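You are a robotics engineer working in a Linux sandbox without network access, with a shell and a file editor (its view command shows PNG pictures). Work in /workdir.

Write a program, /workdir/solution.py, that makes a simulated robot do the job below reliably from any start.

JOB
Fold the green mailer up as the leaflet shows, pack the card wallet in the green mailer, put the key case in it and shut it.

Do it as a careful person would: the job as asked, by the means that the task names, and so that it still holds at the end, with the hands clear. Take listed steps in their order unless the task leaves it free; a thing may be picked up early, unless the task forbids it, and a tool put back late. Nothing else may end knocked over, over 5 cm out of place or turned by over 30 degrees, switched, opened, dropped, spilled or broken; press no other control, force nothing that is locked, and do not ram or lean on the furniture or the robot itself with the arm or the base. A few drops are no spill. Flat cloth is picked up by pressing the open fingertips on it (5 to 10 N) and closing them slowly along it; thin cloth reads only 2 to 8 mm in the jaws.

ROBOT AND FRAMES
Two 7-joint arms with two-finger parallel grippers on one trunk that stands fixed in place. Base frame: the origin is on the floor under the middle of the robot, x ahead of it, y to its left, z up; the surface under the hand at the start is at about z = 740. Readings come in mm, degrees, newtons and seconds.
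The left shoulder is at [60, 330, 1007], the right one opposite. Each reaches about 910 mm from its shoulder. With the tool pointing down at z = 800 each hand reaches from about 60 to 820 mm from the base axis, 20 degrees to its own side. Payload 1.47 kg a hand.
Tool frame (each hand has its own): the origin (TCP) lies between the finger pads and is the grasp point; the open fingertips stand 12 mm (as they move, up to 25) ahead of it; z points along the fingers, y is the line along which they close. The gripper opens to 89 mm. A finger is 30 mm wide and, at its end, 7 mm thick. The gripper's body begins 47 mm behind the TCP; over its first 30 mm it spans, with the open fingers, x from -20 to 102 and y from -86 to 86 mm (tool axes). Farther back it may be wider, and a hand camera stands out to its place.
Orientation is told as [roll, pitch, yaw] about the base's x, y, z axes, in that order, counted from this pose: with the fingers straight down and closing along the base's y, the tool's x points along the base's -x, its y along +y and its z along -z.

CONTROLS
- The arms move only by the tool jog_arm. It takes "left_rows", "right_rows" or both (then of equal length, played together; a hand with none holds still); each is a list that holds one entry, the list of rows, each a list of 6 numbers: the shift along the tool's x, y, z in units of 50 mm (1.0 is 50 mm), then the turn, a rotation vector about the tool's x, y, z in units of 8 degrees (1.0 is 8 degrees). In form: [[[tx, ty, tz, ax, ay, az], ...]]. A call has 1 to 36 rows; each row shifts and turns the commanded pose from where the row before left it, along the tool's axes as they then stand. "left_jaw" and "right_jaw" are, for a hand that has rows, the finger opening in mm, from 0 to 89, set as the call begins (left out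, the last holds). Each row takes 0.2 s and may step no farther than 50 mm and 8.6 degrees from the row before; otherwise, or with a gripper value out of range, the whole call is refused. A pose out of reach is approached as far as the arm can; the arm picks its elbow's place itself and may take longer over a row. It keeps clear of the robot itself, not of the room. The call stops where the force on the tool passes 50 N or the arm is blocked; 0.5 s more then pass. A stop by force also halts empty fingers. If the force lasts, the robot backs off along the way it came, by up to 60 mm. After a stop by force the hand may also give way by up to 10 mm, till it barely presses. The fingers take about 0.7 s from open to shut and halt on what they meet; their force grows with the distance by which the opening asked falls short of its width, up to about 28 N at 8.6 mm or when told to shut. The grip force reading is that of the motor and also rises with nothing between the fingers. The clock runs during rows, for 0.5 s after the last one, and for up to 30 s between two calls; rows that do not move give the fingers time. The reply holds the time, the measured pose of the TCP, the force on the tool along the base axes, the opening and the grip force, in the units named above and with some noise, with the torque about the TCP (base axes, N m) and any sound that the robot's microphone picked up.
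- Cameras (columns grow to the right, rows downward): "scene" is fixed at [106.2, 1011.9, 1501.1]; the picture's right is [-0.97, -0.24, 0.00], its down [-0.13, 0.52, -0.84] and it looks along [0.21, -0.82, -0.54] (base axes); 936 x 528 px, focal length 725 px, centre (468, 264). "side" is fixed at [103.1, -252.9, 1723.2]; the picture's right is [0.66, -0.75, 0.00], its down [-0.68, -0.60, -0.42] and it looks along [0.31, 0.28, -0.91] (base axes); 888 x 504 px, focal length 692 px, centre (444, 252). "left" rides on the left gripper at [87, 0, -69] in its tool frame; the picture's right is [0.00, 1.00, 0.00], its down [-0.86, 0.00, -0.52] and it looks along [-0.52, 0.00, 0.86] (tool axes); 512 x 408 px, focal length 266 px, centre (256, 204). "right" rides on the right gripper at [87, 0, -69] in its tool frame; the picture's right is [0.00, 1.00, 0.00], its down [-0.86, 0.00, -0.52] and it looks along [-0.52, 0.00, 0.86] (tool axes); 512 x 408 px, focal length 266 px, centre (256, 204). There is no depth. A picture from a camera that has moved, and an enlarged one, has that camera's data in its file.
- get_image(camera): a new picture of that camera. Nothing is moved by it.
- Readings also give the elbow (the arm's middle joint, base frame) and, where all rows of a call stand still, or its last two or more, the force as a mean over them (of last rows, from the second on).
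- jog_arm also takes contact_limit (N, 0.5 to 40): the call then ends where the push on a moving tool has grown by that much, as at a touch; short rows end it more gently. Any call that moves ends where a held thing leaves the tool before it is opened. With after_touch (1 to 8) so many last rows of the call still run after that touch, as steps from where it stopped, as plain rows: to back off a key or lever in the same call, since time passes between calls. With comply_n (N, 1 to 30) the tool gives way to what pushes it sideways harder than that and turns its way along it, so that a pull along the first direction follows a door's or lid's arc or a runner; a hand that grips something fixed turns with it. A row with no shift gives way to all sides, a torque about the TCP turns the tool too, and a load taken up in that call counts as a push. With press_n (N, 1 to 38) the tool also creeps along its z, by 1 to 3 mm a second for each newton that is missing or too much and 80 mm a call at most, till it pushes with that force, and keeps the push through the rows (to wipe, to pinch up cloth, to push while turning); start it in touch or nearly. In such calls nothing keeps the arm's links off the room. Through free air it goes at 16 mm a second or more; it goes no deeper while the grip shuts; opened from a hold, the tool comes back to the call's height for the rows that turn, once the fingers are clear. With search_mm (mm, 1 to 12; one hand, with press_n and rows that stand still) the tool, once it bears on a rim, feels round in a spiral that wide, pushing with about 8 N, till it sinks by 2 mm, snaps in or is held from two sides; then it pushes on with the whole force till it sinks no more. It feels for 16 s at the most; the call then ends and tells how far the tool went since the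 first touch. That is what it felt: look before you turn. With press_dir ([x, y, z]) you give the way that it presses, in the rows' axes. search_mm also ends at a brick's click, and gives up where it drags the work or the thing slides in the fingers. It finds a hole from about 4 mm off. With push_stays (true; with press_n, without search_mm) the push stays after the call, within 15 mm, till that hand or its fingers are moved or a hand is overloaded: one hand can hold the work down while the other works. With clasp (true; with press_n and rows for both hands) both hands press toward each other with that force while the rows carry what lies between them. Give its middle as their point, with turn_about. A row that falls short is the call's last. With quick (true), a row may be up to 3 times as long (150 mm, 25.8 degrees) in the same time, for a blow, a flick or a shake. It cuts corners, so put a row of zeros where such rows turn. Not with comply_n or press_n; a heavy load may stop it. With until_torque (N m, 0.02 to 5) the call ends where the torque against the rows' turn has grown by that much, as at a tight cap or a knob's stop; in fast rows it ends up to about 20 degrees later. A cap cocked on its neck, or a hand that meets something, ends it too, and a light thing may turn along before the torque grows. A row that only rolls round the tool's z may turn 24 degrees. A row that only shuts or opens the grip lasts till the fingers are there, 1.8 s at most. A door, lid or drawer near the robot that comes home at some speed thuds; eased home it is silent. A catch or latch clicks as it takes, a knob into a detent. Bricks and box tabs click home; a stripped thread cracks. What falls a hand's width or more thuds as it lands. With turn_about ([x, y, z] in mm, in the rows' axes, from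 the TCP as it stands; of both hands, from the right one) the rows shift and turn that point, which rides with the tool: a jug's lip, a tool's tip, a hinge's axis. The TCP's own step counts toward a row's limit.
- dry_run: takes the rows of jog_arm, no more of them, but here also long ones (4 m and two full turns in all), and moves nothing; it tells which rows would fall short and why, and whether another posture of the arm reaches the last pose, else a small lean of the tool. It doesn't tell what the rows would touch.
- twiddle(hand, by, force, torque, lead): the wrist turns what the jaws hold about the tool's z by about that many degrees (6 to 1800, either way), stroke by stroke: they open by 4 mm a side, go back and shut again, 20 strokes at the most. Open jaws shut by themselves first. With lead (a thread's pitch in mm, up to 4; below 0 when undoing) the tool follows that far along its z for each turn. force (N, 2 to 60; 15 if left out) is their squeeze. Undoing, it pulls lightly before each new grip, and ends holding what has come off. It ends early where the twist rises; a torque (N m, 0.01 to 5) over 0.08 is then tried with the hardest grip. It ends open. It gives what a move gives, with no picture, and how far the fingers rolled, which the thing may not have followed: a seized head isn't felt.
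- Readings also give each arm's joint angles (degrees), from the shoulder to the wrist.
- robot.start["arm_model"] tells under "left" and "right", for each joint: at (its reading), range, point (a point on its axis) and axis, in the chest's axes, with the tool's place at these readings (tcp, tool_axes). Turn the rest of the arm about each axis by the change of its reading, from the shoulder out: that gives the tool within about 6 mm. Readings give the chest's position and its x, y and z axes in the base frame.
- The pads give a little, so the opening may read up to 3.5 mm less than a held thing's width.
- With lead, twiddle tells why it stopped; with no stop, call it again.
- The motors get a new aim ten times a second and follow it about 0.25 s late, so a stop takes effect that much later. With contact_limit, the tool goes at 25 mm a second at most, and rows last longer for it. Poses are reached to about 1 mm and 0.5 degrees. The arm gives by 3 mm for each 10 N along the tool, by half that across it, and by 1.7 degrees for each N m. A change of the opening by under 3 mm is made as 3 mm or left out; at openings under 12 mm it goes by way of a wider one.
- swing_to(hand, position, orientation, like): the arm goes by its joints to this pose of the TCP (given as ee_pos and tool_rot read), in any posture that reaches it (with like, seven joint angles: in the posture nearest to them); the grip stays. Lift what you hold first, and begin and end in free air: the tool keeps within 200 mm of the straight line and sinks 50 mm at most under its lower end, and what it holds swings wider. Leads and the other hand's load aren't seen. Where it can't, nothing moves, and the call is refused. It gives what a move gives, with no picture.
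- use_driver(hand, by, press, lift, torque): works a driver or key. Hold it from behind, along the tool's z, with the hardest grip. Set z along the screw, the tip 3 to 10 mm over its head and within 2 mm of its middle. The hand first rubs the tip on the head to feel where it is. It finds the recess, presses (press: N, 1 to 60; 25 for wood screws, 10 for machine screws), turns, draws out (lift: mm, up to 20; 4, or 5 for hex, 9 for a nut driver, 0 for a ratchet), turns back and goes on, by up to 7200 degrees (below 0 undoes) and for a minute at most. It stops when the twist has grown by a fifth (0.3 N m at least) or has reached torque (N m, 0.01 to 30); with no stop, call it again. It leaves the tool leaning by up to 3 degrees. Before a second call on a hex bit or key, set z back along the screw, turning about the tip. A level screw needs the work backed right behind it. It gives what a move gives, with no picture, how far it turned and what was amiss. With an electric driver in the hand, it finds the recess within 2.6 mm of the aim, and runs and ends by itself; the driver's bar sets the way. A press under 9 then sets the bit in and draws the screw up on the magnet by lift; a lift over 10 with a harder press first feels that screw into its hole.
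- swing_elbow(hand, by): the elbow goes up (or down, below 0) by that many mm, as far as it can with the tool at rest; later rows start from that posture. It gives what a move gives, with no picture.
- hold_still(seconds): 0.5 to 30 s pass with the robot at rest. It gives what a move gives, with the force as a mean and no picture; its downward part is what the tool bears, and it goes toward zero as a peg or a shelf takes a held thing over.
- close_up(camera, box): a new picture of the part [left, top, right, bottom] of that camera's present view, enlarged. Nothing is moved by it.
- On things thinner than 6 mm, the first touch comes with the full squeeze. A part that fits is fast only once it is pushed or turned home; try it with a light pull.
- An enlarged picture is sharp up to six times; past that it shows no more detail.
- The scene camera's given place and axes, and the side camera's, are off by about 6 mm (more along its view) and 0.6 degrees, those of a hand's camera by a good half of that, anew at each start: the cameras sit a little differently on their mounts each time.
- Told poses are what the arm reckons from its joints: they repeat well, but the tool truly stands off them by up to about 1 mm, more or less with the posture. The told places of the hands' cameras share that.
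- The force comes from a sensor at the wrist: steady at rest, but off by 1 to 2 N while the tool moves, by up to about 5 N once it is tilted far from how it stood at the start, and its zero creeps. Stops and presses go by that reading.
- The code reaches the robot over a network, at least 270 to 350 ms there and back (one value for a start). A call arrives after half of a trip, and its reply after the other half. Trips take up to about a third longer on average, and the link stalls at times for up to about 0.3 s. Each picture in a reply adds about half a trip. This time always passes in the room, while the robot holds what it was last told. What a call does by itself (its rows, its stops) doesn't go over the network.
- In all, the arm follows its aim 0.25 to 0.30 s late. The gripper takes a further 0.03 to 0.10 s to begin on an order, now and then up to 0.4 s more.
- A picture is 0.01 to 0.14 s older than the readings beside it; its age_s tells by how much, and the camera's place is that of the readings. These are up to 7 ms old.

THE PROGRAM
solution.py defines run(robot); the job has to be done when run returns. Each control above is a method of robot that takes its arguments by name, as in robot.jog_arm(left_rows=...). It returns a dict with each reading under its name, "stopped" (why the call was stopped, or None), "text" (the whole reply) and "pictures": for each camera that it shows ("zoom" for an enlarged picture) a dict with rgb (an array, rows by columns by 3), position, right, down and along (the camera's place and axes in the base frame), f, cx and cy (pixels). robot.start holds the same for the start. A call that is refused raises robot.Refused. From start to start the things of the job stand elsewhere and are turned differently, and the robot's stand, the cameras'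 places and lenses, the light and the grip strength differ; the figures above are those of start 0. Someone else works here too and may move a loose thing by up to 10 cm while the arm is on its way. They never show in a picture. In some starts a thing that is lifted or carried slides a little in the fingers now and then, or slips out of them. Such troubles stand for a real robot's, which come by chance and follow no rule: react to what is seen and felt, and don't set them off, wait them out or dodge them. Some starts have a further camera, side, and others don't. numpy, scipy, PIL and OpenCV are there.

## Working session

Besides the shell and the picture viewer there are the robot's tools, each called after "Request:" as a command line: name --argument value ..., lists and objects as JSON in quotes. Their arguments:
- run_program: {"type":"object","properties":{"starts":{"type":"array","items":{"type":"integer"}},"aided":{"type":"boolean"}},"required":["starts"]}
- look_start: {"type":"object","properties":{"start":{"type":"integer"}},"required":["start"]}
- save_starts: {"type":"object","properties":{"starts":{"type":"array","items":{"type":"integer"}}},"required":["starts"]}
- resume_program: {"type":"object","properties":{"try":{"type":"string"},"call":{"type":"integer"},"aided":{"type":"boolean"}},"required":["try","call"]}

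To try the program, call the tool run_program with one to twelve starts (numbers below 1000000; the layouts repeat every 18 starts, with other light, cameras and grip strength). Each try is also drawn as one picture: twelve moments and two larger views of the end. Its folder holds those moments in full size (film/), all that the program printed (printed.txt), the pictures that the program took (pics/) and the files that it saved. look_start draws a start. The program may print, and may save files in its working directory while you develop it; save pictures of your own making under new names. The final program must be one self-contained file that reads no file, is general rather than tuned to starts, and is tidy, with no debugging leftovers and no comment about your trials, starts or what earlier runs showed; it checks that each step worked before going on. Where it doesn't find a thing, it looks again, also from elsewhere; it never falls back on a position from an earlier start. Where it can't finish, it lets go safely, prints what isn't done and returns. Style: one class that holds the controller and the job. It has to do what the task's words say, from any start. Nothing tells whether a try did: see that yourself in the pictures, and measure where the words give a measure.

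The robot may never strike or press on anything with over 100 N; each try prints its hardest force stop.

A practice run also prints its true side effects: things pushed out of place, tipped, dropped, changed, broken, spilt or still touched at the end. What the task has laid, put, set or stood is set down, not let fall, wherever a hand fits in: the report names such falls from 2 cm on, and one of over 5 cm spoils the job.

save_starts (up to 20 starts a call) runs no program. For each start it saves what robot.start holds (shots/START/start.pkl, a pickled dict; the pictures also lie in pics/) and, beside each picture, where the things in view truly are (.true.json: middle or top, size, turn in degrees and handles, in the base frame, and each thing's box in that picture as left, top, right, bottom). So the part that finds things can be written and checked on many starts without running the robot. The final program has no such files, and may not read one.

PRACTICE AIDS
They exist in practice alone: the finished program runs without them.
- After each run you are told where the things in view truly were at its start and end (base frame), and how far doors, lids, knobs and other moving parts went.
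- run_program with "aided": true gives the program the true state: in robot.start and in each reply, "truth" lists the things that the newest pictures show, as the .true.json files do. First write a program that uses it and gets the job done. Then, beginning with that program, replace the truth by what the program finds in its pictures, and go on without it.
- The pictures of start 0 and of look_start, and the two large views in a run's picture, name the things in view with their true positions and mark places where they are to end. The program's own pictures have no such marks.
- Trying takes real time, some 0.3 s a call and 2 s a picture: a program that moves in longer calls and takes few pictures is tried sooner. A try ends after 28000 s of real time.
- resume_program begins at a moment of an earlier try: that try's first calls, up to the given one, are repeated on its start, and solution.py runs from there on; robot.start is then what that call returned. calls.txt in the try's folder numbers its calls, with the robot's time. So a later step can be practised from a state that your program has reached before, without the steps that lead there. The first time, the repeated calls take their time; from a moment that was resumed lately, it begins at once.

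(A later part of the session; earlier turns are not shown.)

```bash
cd /workdir && ls && cat lib.py
```

```text
e1.py
fitc.py
geo.py
kin.py
lg.sh
lib.py
mont.py
pics
rect.py
runs
shots
solution.py
start0
steps.py
import numpy as np, json
from scipy.spatial.transform import Rotation as Rot
np.set_printoptions(precision=1,suppress=True,linewidth=200)
R0=np.diag([-1.,1,-1])
def E(r,p,y): return Rot.from_euler('xyz',[r,p,y],degrees=True).as_matrix()@R0
def Rx(a): return Rot.from_euler('x',a,degrees=True).as_matrix()
def Ry(a): return Rot.from_euler('y',a,degrees=True).as_matrix()
def Rz(a): return Rot.from_euler('z',a,degrees=True).as_matrix()
def V(*a): return np.array(a,float)
SHORT={'front wall':'F','back wall':'B','lid':'L','tuck flap':'T','left front ear':'lfe','right front ear':'rfe','left back ear':'lbe','right back ear':'rbe','left lid wing':'lw','right lid wing':'rw','left outer wall':'lo','left wall top':'lt','left inner wall':'li','right outer wall':'ro','right wall top':'rt','right inner wall':'ri'}
def rod(a,t): return Rot.from_rotvec(a*t).as_matrix()
class Arm:
    def __init__(s,st,h):
        m=st['arm_model'][h]; s.at=np.array(m['at']); s.rng=np.array(m['range']); c=np.array(st['chest position']); A=np.array(st['chest axes']).T
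        s.pt=np.array(m['point'])@A.T+c; s.ax=np.array(m['axis'])@A.T; s.ax/=np.linalg.norm(s.ax,axis=1)[:,None]; s.tcp=A@np.array(m['tcp'])+c; s.R=A@np.array(m['tool_axes']).T
    def fk(s,q):
        R=np.eye(3);t=np.zeros(3);P=[];A=[]
        rs=Rot.from_rotvec(s.ax*np.radians(q-s.at)[:,None]).as_matrix()
        for i in range(7):
            P.append(R@s.pt[i]+t);A.append(R@s.ax[i])
            t=R@(s.pt[i]-rs[i]@s.pt[i])+t; R=R@rs[i]
        return R@s.tcp+t,R@s.R,np.array(P),np.array(A)
    def ik(s,p,R,q,it=60):
        q=np.array(q,float); free=[0,1,3,4,5,6]
        for k in range(it):
            x,X,P,A=s.fk(q)
            e=np.r_[(p-x)/200,Rot.from_matrix(R@X.T).as_rotvec()]
            if np.abs(e).max()<1e-3: break
            J=np.vstack([np.cross(A,x-P).T/200,A.T])[:,free]
            dq=np.degrees(J.T@np.linalg.solve(J@J.T+1e-4*np.eye(6),e)); dq*=min(1,20/np.abs(dq).max())
            q[free]+=dq; q[6]=(q[6]+180)%360-180; q[:6]=np.clip(q[:6],s.rng[:6,0],s.rng[:6,1])
        return q,np.abs(e).max()
    def natural(s,p,R,q3=0):
        return min((s.ik(p,R,[30,20,q3,110,0,50,g]) for g in(-150,-30,90)),key=lambda r:r[1])
CAMS={'side': {'position': [229.6, 776.0, 1164.6], 'right': [-0.9482, -0.3177, 0.0], 'down': [-0.1152, 0.3436, -0.932], 'along': [0.2961, -0.8837, -0.3624], 'f': 692.4, 'cx': 444.0, 'cy': 252.0}, 'scene': {'position': [970.7, 831.0, 1608.2], 'right': [-0.8751, 0.484, 0.0], 'down': [0.312, 0.5641, -0.7645], 'along': [-0.37, -0.669, -0.6446], 'f': 725.3, 'cx': 468.0, 'cy': 264.0}}
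class C:
    def __init__(s,robot):
        s.r=robot; s.last=robot.start; s.f=open('log.txt','w'); s.n=0; s.g=open('data.txt','w')
        s.cmd={h:s.meas(h) for h in('left','right')}
        s.arm={h:Arm(robot.start,h) for h in s.cmd}; s.q=False
        s.tr={}; s.truth(robot.start); s.frame()
    def log(s,*a): print(*a,file=s.f,flush=True)
    def truth(s,r):
        s.ang={}
        for t in r.get('truth') or []:
            s.tr[t['name']]=t
            n=t['name'][13:]
            if n in SHORT: s.ang[SHORT[n]]=t['now']
    def frame(s):
        m=s.tr['green mailer']; s.o=V(m['centre'][0],m['centre'][1],740); s.yaw=m['yaw']+90; s.M=Rz(s.yaw)
    def meas(s,h): return np.array(s.last[h+'_ee_pos'],float),E(*s.last[h+'_tool_rot'])
    def W(s,p,R,off=(0,0,0)):
        R=s.M@R; return s.o+s.M@np.array(p,float)-R@np.array(off,float),R
    def loc(s,h,off=(0,0,0)):
        p,R=s.meas(h); return s.M.T@(p+R@np.array(off,float)-s.o)
    def force(s,h): return s.M.T@np.array(s.last.get(h+'_mean force',s.last[h+'_wrist_force']))
    def split(s,h,pose):
        p,Q=pose; ax=np.cross([0,0,-1],Q[:,2]); tilt=ax/max(np.linalg.norm(ax),1e-9)*np.arccos(np.clip(-Q[2,2],-1,1))
        Y=Rot.from_rotvec(-tilt).as_matrix()@Q@R0; sg=1 if h==L else -1; w=p-Q[:,2]*170-s.arm[h].pt[0]
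        lo=sg*np.degrees(np.arctan2(w[1],w[0]))-35
        return np.r_[p,tilt,sg*((sg*np.degrees(np.arctan2(Y[1,0],Y[0,0]))-lo)%360+lo)]
    def seg(s,a,b,step=30,turn=7.5,n=None,h=None):
        if h and np.degrees(Rot.from_matrix(a[1].T@b[1]).magnitude())>30:
            A,B=s.split(h,a),s.split(h,b); d=B-A
            n=int(np.ceil(max(np.linalg.norm(d[:3])/step,np.hypot(np.degrees(np.linalg.norm(d[3:6])),d[6])*1.05/turn)))
            return [(x[:3],Rot.from_rotvec(x[3:6]).as_matrix()@Rz(x[6])@R0) for x in np.linspace(A,B,n+1)[1:]]
        rv=Rot.from_matrix(a[1].T@b[1]).as_rotvec()
        n=n or max(1,int(np.ceil(max(np.linalg.norm(b[0]-a[0])/step,np.degrees(np.linalg.norm(rv))/turn))))
        return [(a[0]+(b[0]-a[0])*k/n,a[1]@Rot.from_rotvec(rv*k/n).as_matrix()) for k in range(1,n+1)]
    def path(s,h,wps,step=30,turn=7.5):
        out=[];a=s.cmd[h]
        for b in wps: out+=s.seg(a,b,step,turn,h=h); a=b
        return out
    def rows(s,a,ps):
        out=[]
        for b in ps:
            out.append([float(x) for x in np.r_[a[1].T@(b[0]-a[0])/50,Rot.from_matrix(a[1].T@b[1]).as_rotvec(degrees=True)/8]]); a=b
        return [out]
    def note(s,r,tag,hs=('left','right')):
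        s.last=r; s.truth(r); s.n+=1
        m=s.tr['green mailer']
        t=f"{s.n} {tag} t={r['t']:.0f}"
        for h in hs: t+=f" | {h[0]} {s.loc(h)} F{s.force(h)} w{r[h+'_width']:.0f}"+(' q'+','.join(f'{x:.0f}' for x in r[h+'_joint angles']) if s.q else '')
        if r['stopped']: t+=' STOP '+str(r['stopped'])[:75]
        extra=[l for l in r['text'].split('\n') if not l.startswith(('t:','left_','right_','chest','left joints','right joints'))]
        extra=[l for l in extra if not l.startswith(('stopped in','stops so far'))]
        if extra: t+=' TXT '+' '.join(extra)[:300]
        t+=' || '+' '.join(f'{k}{v:.0f}' for k,v in s.ang.items() if abs(v)>0.6)
        d=s.M.T@(V(*m['centre'])-s.o)-V(0,0,1.5); dy=m['yaw']+90-s.yaw
        if np.abs(d).max()>1.6 or abs(dy)>1.1: t+=f" box{d}{dy:.0f}"
        s.log(t)
    def play(s,tag,left=None,right=None,jaw={},still=0,keep=False,**kw):
        P={h:list(p) for h,p in(('left',left),('right',right)) if p is not None}
        n=max(len(p) for p in P.values())+still
        for h,p in P.items(): p+= [p[-1] if p else s.cmd[h]]*(n-len(p))
        for i in range(0,n,36):
            a={h+'_rows':s.rows(s.cmd[h],p[i:i+36]) for h,p in P.items()}
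            a.update({h+'_jaw':float(w) for h,w in jaw.items()})
            r=s.r.jog_arm(**a,**kw)
            for h,p in P.items(): s.cmd[h]=p[i:i+36][-1]
            s.note(r,tag,list(P))
            for h in P:
                if h+'_mean force' in r: print(json.dumps(dict(n=s.n,h=h,tag=tag,q=r[h+'_joint angles'],e=list(s.cmd[h][0]-s.meas(h)[0]),er=list(Rot.from_matrix(s.cmd[h][1]@s.meas(h)[1].T).as_rotvec(degrees=True)),F=r[h+'_mean force'],T=r[h+'_ft_torque'])),file=s.g,flush=True)
            for h in P:
                if r['stopped'] or 'press_n' in kw or 'comply_n' in kw or (not keep and np.linalg.norm(s.meas(h)[0]-s.cmd[h][0])>14):
                    if not r['stopped'] and not kw: s.log('   SHORT',h,s.meas(h)[0]-s.cmd[h][0],r[h+'_joint angles'])
                    s.cmd[h]=s.meas(h)
            assert 'out of reach' not in r['text']
            if r['stopped']: break
        return r
    def go(s,tag,h,*wps,step=30,turn=7.5,jaw=None,**kw):
        return s.play(tag,**{h:s.path(h,wps,step,turn)},jaw={} if jaw is None else {h:jaw},**kw)
    def swing(s,h,pose,like=None):
        e=Rot.from_matrix(pose[1]@R0).as_euler('xyz',degrees=True)
        if like is None: like=s.arm[h].natural(*pose)[0]
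        kw={'like':[float(x) for x in like]}
        r=s.r.swing_to(hand=h,position=[float(x) for x in pose[0]],orientation=[float(x) for x in e],**kw)
        s.note(r,'swing',[h]); s.cmd[h]=s.meas(h)
    def give(s,h,F,off=24):
        x,X,P,A=s.arm[h].fk(np.array(s.last[h+'_joint angles'])); J=np.cross(A,x+X[:,2]*off-P).T
        return J@(J.T@F*1.3e-3/V(1500,1500,1000,1000,1000,800,800))+V(0,0,.12)*F
    def pressing(s,h,F,down_only=False):
        F=s.M@np.array(F,float); d=s.give(h,F)
        if down_only and d[2]>0: d=F
        d=d/np.linalg.norm(d)
        return dict(press_n=float(np.clip(F@d,1,38)),press_dir=[float(x) for x in s.cmd[h][1].T@d],push_stays=True)
    def load(s,h,F,tag='load',tol=1.2,n=4,cap=16):
        F=s.M@np.array(F,float)
        for k in range(n):
            e=F+np.array(s.last.get(h+'_mean force',s.last[h+'_wrist_force'])) if k or h+'_mean force' in s.last else F
            if k and np.linalg.norm(e)<tol: return True
            d=s.give(h,e); d*=min(1,cap/np.linalg.norm(d)); p,Q=s.cmd[h]
            s.play(tag,**{h:s.seg((p,Q),(p+d,Q),n=2)},still=3,keep=True)
    def sync(s,*hs):
        for h in hs or s.cmd: s.cmd[h]=s.meas(h)
    def hold(s,t=1,tag='hold'): s.note(s.r.hold_still(seconds=t),tag)
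    def snap(s,cam='side',at=(0,0,20),rad=170):
        c={k:np.array(v) for k,v in CAMS[cam].items()} if cam in('side','scene') else None
        if cam in('side','scene'):
            c=s.cams[cam] if hasattr(s,'cams') else c
            d=s.o+s.M@np.array(at,float)-c['position']; z=d@c['along']
            x=c['cx']+c['f']*(d@c['right'])/z; y=c['cy']+c['f']*(d@c['down'])/z; w=rad*c['f']/z
            H,Wd=2*c['cy'],2*c['cx']
            r=s.r.close_up(camera=cam,box=[int(max(0,x-w)),int(max(0,y-w*.56)),int(min(Wd,x+w)),int(min(H,y+w*.56))])
        else: r=s.r.get_image(camera=cam)
        s.n+=1; s.truth(r); s.log(s.n,'snap',cam,' '.join(f'{k}{v:.0f}' for k,v in s.ang.items())); return r

def ahead(w): return float(np.interp(w,[0,20,40,60,75,89],[24.3,24.9,24.1,21.0,16.9,12.0]))
def cs(a): return np.cos(np.radians(a))
def sn(a): return np.sin(np.radians(a))
L,R='left','right'
def unit(a): a=np.array(a,float); return a/np.linalg.norm(a)
def ori(lean_u=0,lean_v=0,cam=180):
    """tool whose top leans toward +u/+v by these angles; cam = heading of the camera (deg, 0=+u)"""
    z=-unit([np.tan(np.radians(lean_u)),np.tan(np.radians(lean_v)),1]); 
    ax=np.cross([0,0,-1],z); n=np.linalg.norm(ax)
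    T=Rot.from_rotvec(ax/n*np.arccos(-z[2])).as_matrix() if n>1e-9 else np.eye(3)
    return T@Rz(cam-180)@R0
MIR=np.diag([1.,-1,1])
class Side:
    def __init__(s,c,sg): s.c=c; s.sg=sg; s.h=L if sg>0 else R; s.o=R if sg>0 else L
    def v(s,p): return np.array(p,float)*[1,s.sg,1]
    def W(s,p,Q,off=None,w=0):
        off=V(0,0,ahead(w)) if off is None else np.array(off,float)
        return s.c.W(s.v(p),Q if s.sg>0 else MIR@Q@MIR,s.v(off))
    def tip(s,h,w=0): return s.v(s.c.loc(h,(0,0,ahead(w))))
def sup(Q,n,w=0): return 15*abs(Q[:,0]@n)+(w/2+5.3)*abs(Q[:,1]@n)
def fl(a): return [float(x) for x in a]
def hold(c,S,h,uv,Q,w=0,force=25,via=60,side=(0,0),**kw):
    z=3+sup(Q,V(0,0,1),w)
    c.go('hold',h,S.W((*uv,z+via),Q,w=w),S.W((*uv,z-1),Q,w=w),jaw=w)
    d=c.give(h,V(0,0,-1)); d=unit(d/-d[2]*[.5,.5,1]+c.M@S.v((*side,0))*.2); p,Qw=c.cmd[h]
    c.play('press',**{h:c.seg((p,Qw),(p+d*force*.35,Qw),n=3)},still=6,press_n=float(-force*d[2]),press_dir=fl(Qw.T@d),push_stays=True)
def rise(c,h,dz=60,**kw):
    p,Q=c.meas(h); c.cmd[h]=(p,Q)
    if c.go('rise',h,(p+V(0,0,dz),Q),keep=True,**kw)['stopped']: c.go('rise',h,(p+V(0,0,dz),Q),**kw)
    c.sync(h)
```

```bash
cd /workdir && cat steps.py e1.py lg.sh mont.py geo.py; ls start0/pics; ls tries 2>/dev/null | tail -5
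```

```text
def front_wall(c,S):
    P,H=S.o,S.h; v=-24
    QH=ori(28,15,0); Q=ori()
    c.play('pre',**{P:c.path(P,[S.W((-133,v,100),Q)]),H:c.path(H,[S.W((28,v,100),QH)])},jaw={P:0,H:0})
    hold(c,S,H,(28,v),QH,via=20,force=30,side=(-1,0))
    c.frame()
    c.go('low',P,S.W((-133,v,10),Q),S.W((-131,v,-.7),Q),S.W((-125,v,-.7),Q),step=20)
    kw=dict(press_n=15,press_dir=fl(c.cmd[P][1].T@c.M@V(1,0,0)),push_stays=True); p,Qw=c.cmd[P]
    def arc(a): return c.M@V(57*(1-cs(a)),0,57*sn(a))
    c.play('lift',**{P:[(p,Qw)]*8+[(p+arc(a),Qw) for a in np.linspace(2,38,19)]},still=2,**kw)
    c.frame()
    c.go('off',P,S.W((-131,v,30),Q),S.W((-133,v,1),Q),still=2,keep=True); c.sync(P); c.frame()
    def at(a,pre=0):
        if a<=90: p=V(-54-57*cs(a)-1.5*sn(a),v,max(1,57*sn(a)-np.interp(a,[50,80],[14,10])))
        else: p=V(-54-47*cs(a)-1.5*sn(a),v,1.5+47*sn(a)-1.5*cs(a))
        return S.W(p+V(pre-15,0,0),Q)
    c.go('in',P,at(15,6),still=2,step=8,keep=True)
    for aa in np.split(np.linspace(18,135,30),6): c.play('arc',**{P:[at(a,np.interp(a,[15,60,100],[6,3,1])) for a in aa]},still=2,keep=True)
    p,Qw=at(143,1)
    c.go('over',P,(p,Qw),(p-V(0,0,3),Qw),step=3,still=2); c.hold(15)
    c.go('rel',P,*[at(a) for a in range(130,59,-10)],step=12,still=2)
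    c.play('up',**{h:c.path(h,[(c.meas(h)[0]+V(0,0,90),c.meas(h)[1])]) for h in(P,H)},still=2); c.sync(); c.frame()
def back_wall(c,S):
    P,H=S.h,S.o
    n=unit([0.945,0.327,0]); e=V(202,106,0)
    Q=ori(0,0,180+19)
    QH=ori(-20,-25); uv=(10,40)
    c.play('pre',**{P:c.path(P,[S.W((180,106,140),ori(0,15,0)),S.W(e+n*22+V(0,0,140),Q)]),H:[c.cmd[H]]*8+c.path(H,[S.W((*uv,120),QH)])},jaw={P:0,H:0})
    hold(c,S,H,uv,QH,via=20,force=27,side=n[:2])
    c.frame()
    c.go('low',P,S.W(e+n*22+V(0,0,10),Q),S.W(e+n*20+V(0,0,-1.5),Q),S.W(e+n*12+V(0,0,-2),Q),step=20,still=3)
    c.load(P,S.v(-n*10-V(0,0,2)),n=2,tol=2)
    p,Qw=c.cmd[P]
    c.play('lift',**{P:[(p+c.M@V(90*cs(a)-90,0,97*sn(a)),Qw) for a in np.linspace(2,44,20)]},still=2,keep=True)
    c.frame()
    Q=ori(0,40,200-20)
    c.go('off',P,S.W(e+n*25+V(0,0,70),ori(0,0,199)),S.W((240,110,50),ori(0,20,190)),S.W((236,100,5),Q),still=1,keep=True); c.sync(P); c.frame()
    def at(b):
        l=b+np.interp(b,[0,10,25,45,85],[15,27,33,35,31])
        return S.W((54+58*cs(b)+96*cs(l)+15,83,58*sn(b)+96*sn(l)-20),Q)
    c.go('in',P,S.W((232,83,5),Q),at(0),still=3,step=8)
    pts=[at(b) for b in np.r_[np.linspace(1.5,15,10),np.linspace(18.5,85,20)]]
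    for k in range(0,30,10): c.play('lift',**{P:pts[k:k+10]},still=2,keep=True)
    c.go('rel',P,at(70),at(55),S.W((190,130,130),Q),step=20,still=2); c.sync(P)
    rise(c,H,90,still=2); c.sync(H)
def back_wall2(c,S):
    P,H=S.h,S.o
    Q=ori(0,-20,-90)
    c.play('pre',**{H:c.path(H,[S.W((-10,-100,130),ori(-10,-20)),S.W((0,-165,130),Q)],turn=8.5),
        P:c.path(P,[S.W((170,140,220),ori(0,0,230)),S.W((170,80,220),ori(0,0,300)),S.W((225,-20,200),ori(0,15,0))],turn=8.5)},jaw={H:70})
    hold(c,S,H,(0,-165),Q,w=70,via=20,force=30)
    c.frame()
    def at(a):
        if a<=90: p=V(54+214*cs(a)+16.5,-20,1.5+214*sn(a)-20)
        else: p=V(54+194*cs(a)+16.5,-20,1.5+194*sn(a))
        return S.W(p,ori(0,15,0))
    c.go('arc',P,*[at(a) for a in range(40,91,5)],step=20,still=2)
    c.go('arc',P,*[at(a) for a in range(95,146,5)],step=20,still=2)
    c.go('arc',P,at(150),step=20,still=2); c.hold(3)
    def at2(b,r=48):
        lam=np.interp(b,[80,130],[18,10]); Q=ori(lam,15,0)
        return S.W(V(54+r*cs(b)+1.5*sn(b),-50,1.5+r*sn(b)-1.5*cs(b)),Q,off=(-15,0,24.3))
    c.go('rel',P,*[at(a) for a in range(150,69,-10)],step=35,still=2)
    c.go('down',P,S.W((145,-50,42),ori(12,15,0)),step=25,still=2)
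    assert c.ang.get('B',99)>60
    c.frame()
    c.go('arc',P,*[at2(b) for b in range(65,111,5)],step=8,still=2)
    c.go('arc',P,*[at2(b) for b in range(115,141,5)],step=8,still=2)
    c.go('over',P,at2(150),at2(158),step=4,still=2); c.hold(15)
    c.go('rel',P,*[at2(a) for a in range(140,69,-10)],step=20,still=2)
    c.go('rel',P,S.W((130,-30,60),ori(15,15,0)),S.W((150,60,240),ori(0,0,0)))
    rise(c,H,60)
def run(robot):
    c=C(robot); S=Side(c,1)
    c.swing(L,(V(480,200,1000),E(0,0,0))); c.swing(R,(V(480,-200,1000),E(0,0,0)))
    front_wall(c,S); back_wall(c,S); back_wall2(c,S)
#!/bin/bash
cat $(ls -d /workdir/runs/* | tail -1)/log.txt | cut -c1-${1:-260}
import sys
from PIL import Image
def mont(fs,out='/tmp/a.png',cols=3,w=None):
    ims=[Image.open(f).convert('RGB') for f in fs]
    if w: ims=[i.resize((w,int(i.size[1]*w/i.size[0])),Image.LANCZOS) for i in ims]
    W=max(i.size[0] for i in ims); H=max(i.size[1] for i in ims)
    M=Image.new('RGB',(W*min(cols,len(ims)),H*((len(ims)+cols-1)//cols)))
    for k,i in enumerate(ims): M.paste(i,((k%cols)*W,(k//cols)*H))
    M.save(out)
if __name__=='__main__':
    mont(sys.argv[3:],cols=int(sys.argv[1]),w=int(sys.argv[2]) or None)
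import json,pickle
import numpy as np
from collections import defaultdict
acc=defaultdict(list)
for s in range(18):
    th={}
    for c in ['scene','side','left','right']:
        d=json.load(open(f'shots/{s}/pics/000_{c}.true.json'))
        for t in d['things']: th[t['name']]=t
    m=th['green mailer']; c=np.array(m['centre']); a=np.radians(m['yaw']+90)
    R=np.array([[np.cos(a),np.sin(a),0],[-np.sin(a),np.cos(a),0],[0,0,1]])
    for n,t in th.items():
        if 'mailer ' in n:
            for k in ['centre','pivot','top']:
                if k in t: acc[n[13:],k].append(R@(np.array(t[k])-c))
            if 'handles' in t: acc[n[13:],'handle'].append(R@(np.array(t['handles'][0])-c))
            if 'axis' in t: acc[n[13:],'axis'].append(R@(np.array(t['axis'])))
            if n[13:]=='t': print(t)
for k in sorted(acc): print(k,len(acc[k]),np.mean(acc[k],0).round(1))
000_left.json
000_left.png
000_right.json
000_right.png
000_scene.json
000_scene.png
000_side.json
000_side.png
```

```bash
cd /workdir && ls runs | tail -3; ls runs/024_start13 runs/024_start13/film | head -40; ./lg.sh 200 | head -70; python3 mont.py 2 800 start0/pics/000_scene.png start0/pics/000_side.png start0/pics/000_left.png start0/pics/000_right.png
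```

```text
022_start13
023_start13
024_start13
runs/024_start13:
calls.txt
data.txt
film
film.png
log.txt
pics
printed.txt
solution.py

runs/024_start13/film:
00_0s.png
01_11s.png
02_25s.png
03_37s.png
04_59s.png
05_71s.png
06_79s.png
07_93s.png
08_106s.png
09_126s.png
10_145s.png
11_174s.png
1 swing t=3 | l [ 33.4 171.1 259.6] F[0.2 0.  0.1] w89 || 
2 swing t=5 | r [  33.2 -229.3  260.3] F[0. 0. 0.] w89 || 
3 pre t=12 | l [ 39.1 -18.9 121.4] F[-0.2 -0.1 -1.2] w0 | r [-132.9  -23.1  123.9] F[ 0.1 -0.3 -0.1] w0 || 
4 hold t=13 | l [ 38.6 -19.   32.5] F[-0.1  0.  -0.5] w0 || 
5 press t=16 | l [ 37.6 -18.2  30.1] F[-2.1  2.8 32.6] w0 || 
6 low t=18 | r [-126.9  -23.    24.2] F[-4.7 -0.7  4.4] w0 || 
7 lift t=25 | r [-112.1  -24.2   56.9] F[-14.3  -1.4   4.1] w0 || F33 box[ 4.   0.  -0.5]1
8 off t=26 | r [-124.8  -23.2   27.2] F[ 0.8 -0.5  1.4] w0 || 
9 in t=28 | r [-119.5  -22.8   27.3] F[-3.4 -1.3  6.9] w0 || 
10 arc t=30 | r [-112.5  -24.1   42. ] F[ 0.1 -0.1  0.1] w0 || F7
11 arc t=32 | r [-100.1  -23.8   56.5] F[0.  0.1 0. ] w0 || F7
12 arc t=34 | r [-83.3 -24.1  67.8] F[ 0.  -0.3 -0.1] w0 || F7
13 arc t=37 | r [-64.9 -24.4  72.1] F[ 0.1 -0.1 -0.2] w0 || F7
14 arc t=39 | r [-49.2 -23.8  69.1] F[0.1 0.  0.1] w0 || F7
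15 arc t=41 | r [-35.2 -24.5  59.6] F[ 0.1 -0.1 -0. ] w0 || F7
16 over t=43 | r [-30.8 -23.8  52. ] F[0. 0. 0.] w0 || F7
17 hold t=59 | l [ 35.5 -18.4  30.2] F[ 3.   1.4 29.1] w0 | r [-30.9 -23.8  52. ] F[-0.  -0.1  0.1] w0 || F7
18 rel t=62 | r [-98.6 -24.4  60.9] F[ 0.2 -0.1 -0.1] w0 || F7
19 up t=64 | l [ 29.5 -16.7 101.5] F[-0.2 -0.2 -0.5] w0 | r [-98.2 -24.3 150.5] F[ 0.  -0.  -0.1] w0 || F7 box[-5.   2.1  0.5]0
   SHORT left [ -5.9   1.7 -18.7] [28.4, 32.6, -2.0, 94.2, 26.6, 74.1, 14.2]
20 pre t=71 | l [222.8 113.  164.2] F[-0.1  0.  -0.3] w0 | r [  2.2  29.8 140.7] F[-0.4  0.3  0.5] w0 || F7
21 hold t=73 | r [ 2.7 30.3 30.2] F[-0.4  0.2  2.4] w0 || F7
22 press t=76 | r [ 2.5 30.1 28.4] F[-7.1 -6.2 29.6] w0 || F7
23 low t=79 | l [215.7 111.4  24.6] F[3.5 0.5 2.9] w0 || F7
24 load t=81 | l [215.6 111.3  24.6] F[5.7 3.7 3.5] w0 || F7
25 load t=82 | l [215.5 111.3  24.7] F[8.8 3.4 2.1] w0 || F7
26 lift t=88 | l [189.3 110.9  91.3] F[7.  3.7 3.2] w0 || lw15 B2 F7 L39
27 off t=90 | l [235.8 116.1  24. ] F[-0.1  1.1 -1.1] w0 || F7 L12
28 in t=93 | l [220.   98.4  23. ] F[ 1.5  1.6 -0.4] w0 || F7 L13
29 lift t=96 | l [194.6  98.2  79.9] F[ 2.4  2.2 -1. ] w0 || lw3 B11 F7 L34
30 lift t=100 | l [116.6  97.5 137.7] F[ 1.7  1.7 -0.7] w0 || lw2 B44 F7 L44
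31 lift t=103 | l [ 38.1  98.9 146.6] F[9.5 1.1 5.5] w0 || lw10 B87 L30 F7 box[ 2.  -0.  -0.5]1
32 rel t=106 | l [189.6 144.6 147.6] F[-0.3  1.3 -1. ] w0 || B39 F7 lw2 L21 box[ 2.  -0.  -0.5]1
33 rise t=108 | r [  2.2  27.5 101.8] F[-0.5  0.1  0.8] w0 || lw2 B39 L21 F7 box[ 1.  -0.  -0.5]2
34 pre t=116 | l [226.  -14.3 223.4] F[-0.5  0.3 -0.3] w0 | r [  -2.  -166.9  153.3] F[-0.1 -0.2  0.4] w70 || L21 lw2 B39 F7 box[ 1.  -0.  -0.5]2
35 pre t=117 | l [226.1 -14.3 223.3] F[-0.6  0.2 -0.4] w0 | r [  -0.3 -172.9  153. ] F[ 0.2 -0.1  0.1] w70 || L21 lw2 B39 F7 box[ 1.  -0.  -0.5]2
36 hold t=119 | r [  -1.2 -170.6   25.5] F[0.  0.5 2.2] w70 || L21 F7 B39 lw2 box[ 2.  -0.   0.5]2
37 press t=122 | r [  -2.2 -169.9   23.4] F[-3.8  3.7 32.7] w74 || L21 F7 B39 lw2 box[ 2.  -0.   0.5]2
38 arc t=126 | l [ 71.5 -13.1 218.7] F[-0.   0.3 -0.2] w0 || L29 lw1 B69 F7
39 arc t=129 | l [-87.5 -13.9 136.1] F[-0.1 -0.2  0.4] w0 || T1 L38 F7 lw1 B118
40 arc t=131 | l [-97.  -14.2 122.1] F[-0.   0.2  0.3] w0 || T1 L37 F7 lw1 B124
41 hold t=134 | l [-96.8 -14.2 122.3] F[-0.5  0.   0.8] w0 | r [ -10.1 -169.7   23.4] F[-3.7  3.8 31.3] w74 || T1 L37 F7 lw1 B124
42 rel t=138 | l [144.3 -13.4 206.1] F[-0.2  0.1 -0.3] w0 || T1 L22 lw1 B70 F7
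43 down t=140 | l [151.  -43.9  64.3] F[-0.5  0.  -0.5] w0 || L22 B70 T1 lw1 F7
44 arc t=145 | l [ 60.3 -44.8  67. ] F[ 1.1 -0.4 -0.1] w0 || B108 L22 T1 lw1 F7
45 arc t=147 | l [ 39.5 -44.2  56. ] F[ 3.3 -0.2  2.7] w0 || B136 rbe-2 L22 F7 lbe-2 T1 lw1
46 over t=150 | l [ 36.  -44.   51.2] F[ 3.3  4.1 16.7] w0 || B143 rbe-11 L22 F7 lbe-11 T1 lw1
47 hold t=165 | l [ 33.5 -44.4  47.4] F[ 2.8  2.4 11.3] w0 | r [ -10.1 -169.8   23.3] F[-3.5  3.6 31.1] w74 || B148 rbe-29 L22 F7 lbe-29 T1 lw1
48 rel t=168 | l [ 94.7 -44.2  63.7] F[-0.1 -0.2 -0.6] w0 || B91 rbe-14 L22 T1 lbe-14 lw1 F7
49 rel t=172 | l [151.7  59.3 263.5] F[ 0.1 -0.4  0.1] w0 || rbe-14 B91 T1 F7 L22 lw1 lbe-14
50 rise t=173 | r [ -15.7 -172.5   61.3] F[-0.4 -0.4  0.5] w69 STOP stopped in row 2 (right hand): the held thing left the tool; the commanded  || rbe-14 T1 L22 B91 F7 lw1 lbe-14
51 rise t=174 | r [ -10.8 -169.7   83.5] F[-0.2 -0.3  0.4] w69 || rbe-14 L22 T1 B91 F7 lw1 lbe-14
```

View /tmp/a.png

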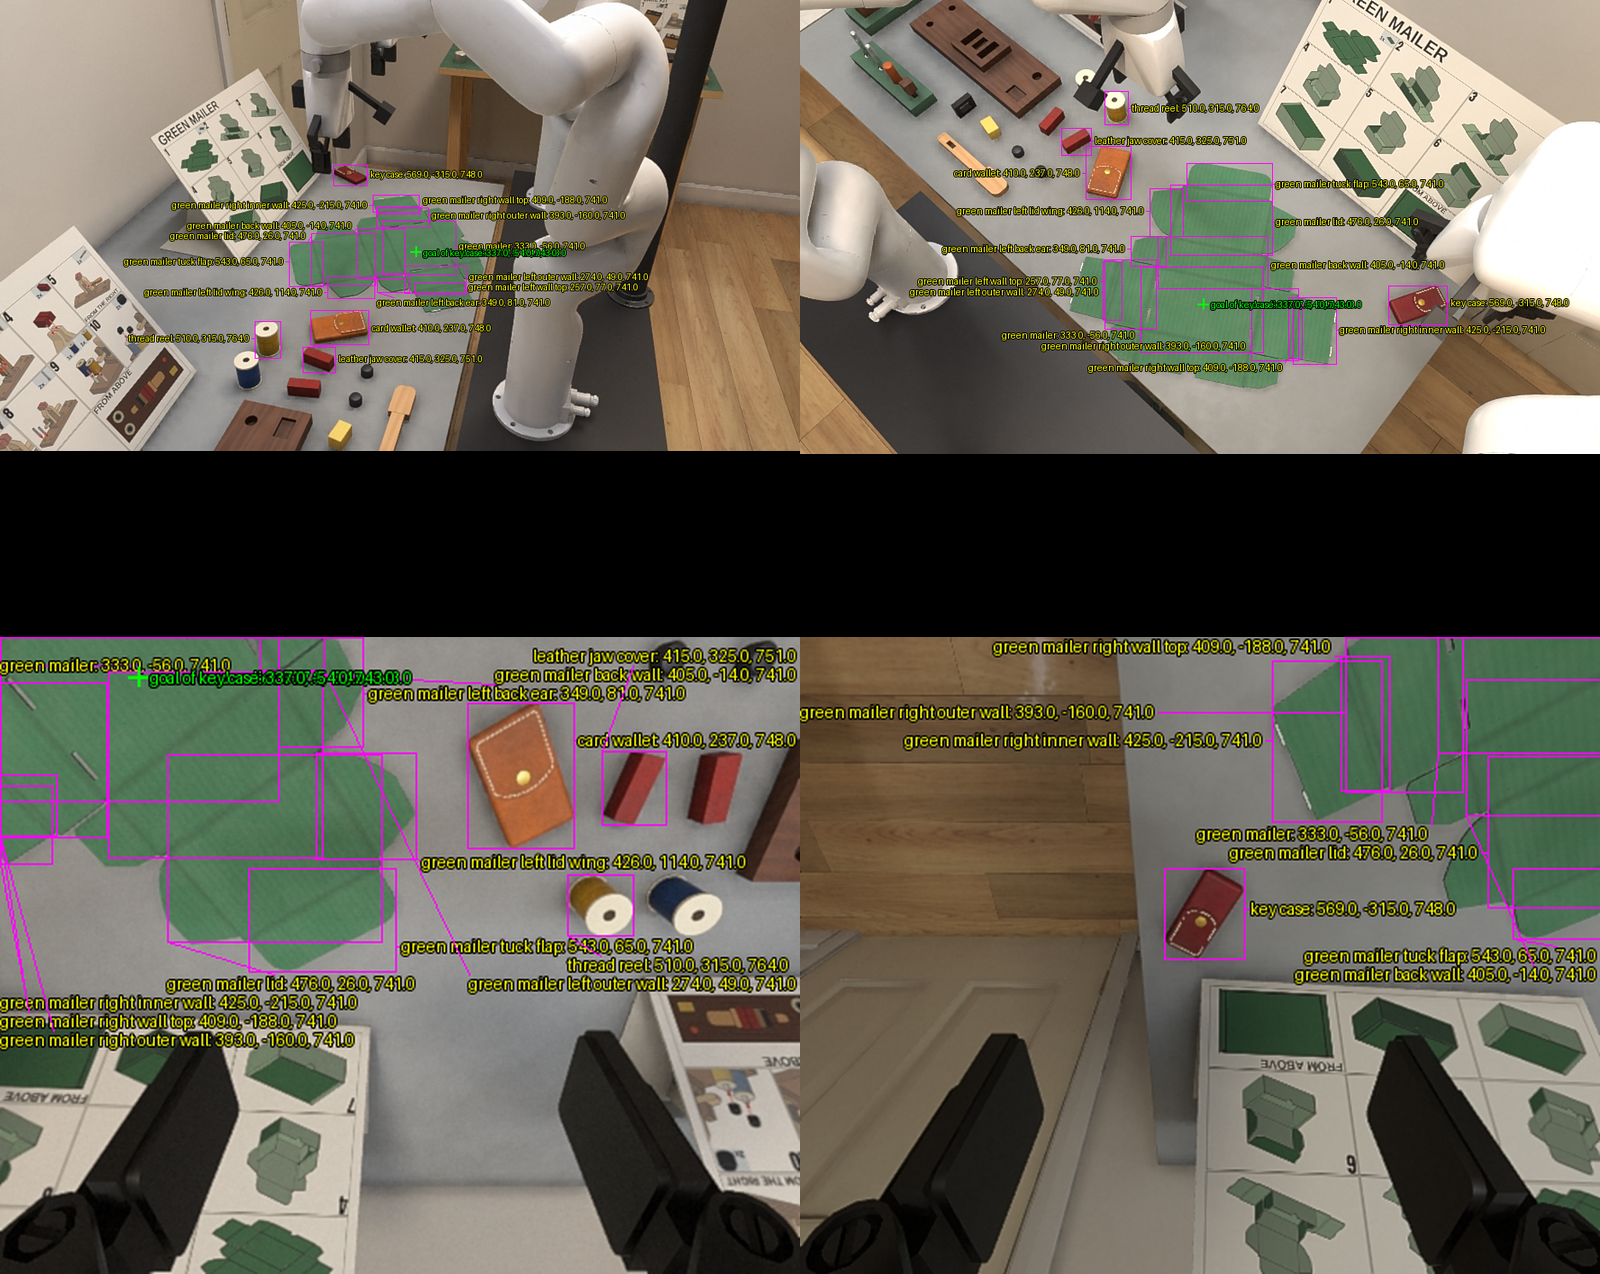

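```bash
cd /workdir && ls pics | head; ls runs; ls runs/002*/pics runs/003*/pics | head -40
```

```text
002_start17
003_start13
004_start13
005_start13
006_start13
007_start13
008_start13
009_start13
010_start13
011_start13
012_start13
013_start13
014_start13
015_start13
016_start13
017_start13
018_start13
019_start13
020_start13
021_start13
022_start13
023_start13
024_start13
runs/002_start17/pics:
000_left.json
000_left.png
000_right.json
000_right.png
000_scene.json
000_scene.png
000_side.json
000_side.png
001_zoom.json
001_zoom.png
002_zoom.json
002_zoom.png
003_zoom.json
003_zoom.png
004_zoom.json
004_zoom.png

runs/003_start13/pics:
000_left.json
000_left.png
000_right.json
000_right.png
000_scene.json
000_scene.png
000_side.json
000_side.png
004_left.json
004_left.png
006_left.json
006_left.png
009_left.json
009_left.png
010_zoom.json
010_zoom.png
011_zoom.json
011_zoom.png
012_zoom.json
012_zoom.png
016_left.json
```

```bash
cd /workdir && python3 mont.py 2 800 runs/002_start17/pics/00[1-4]_zoom.png
```

```text
(no output)
```

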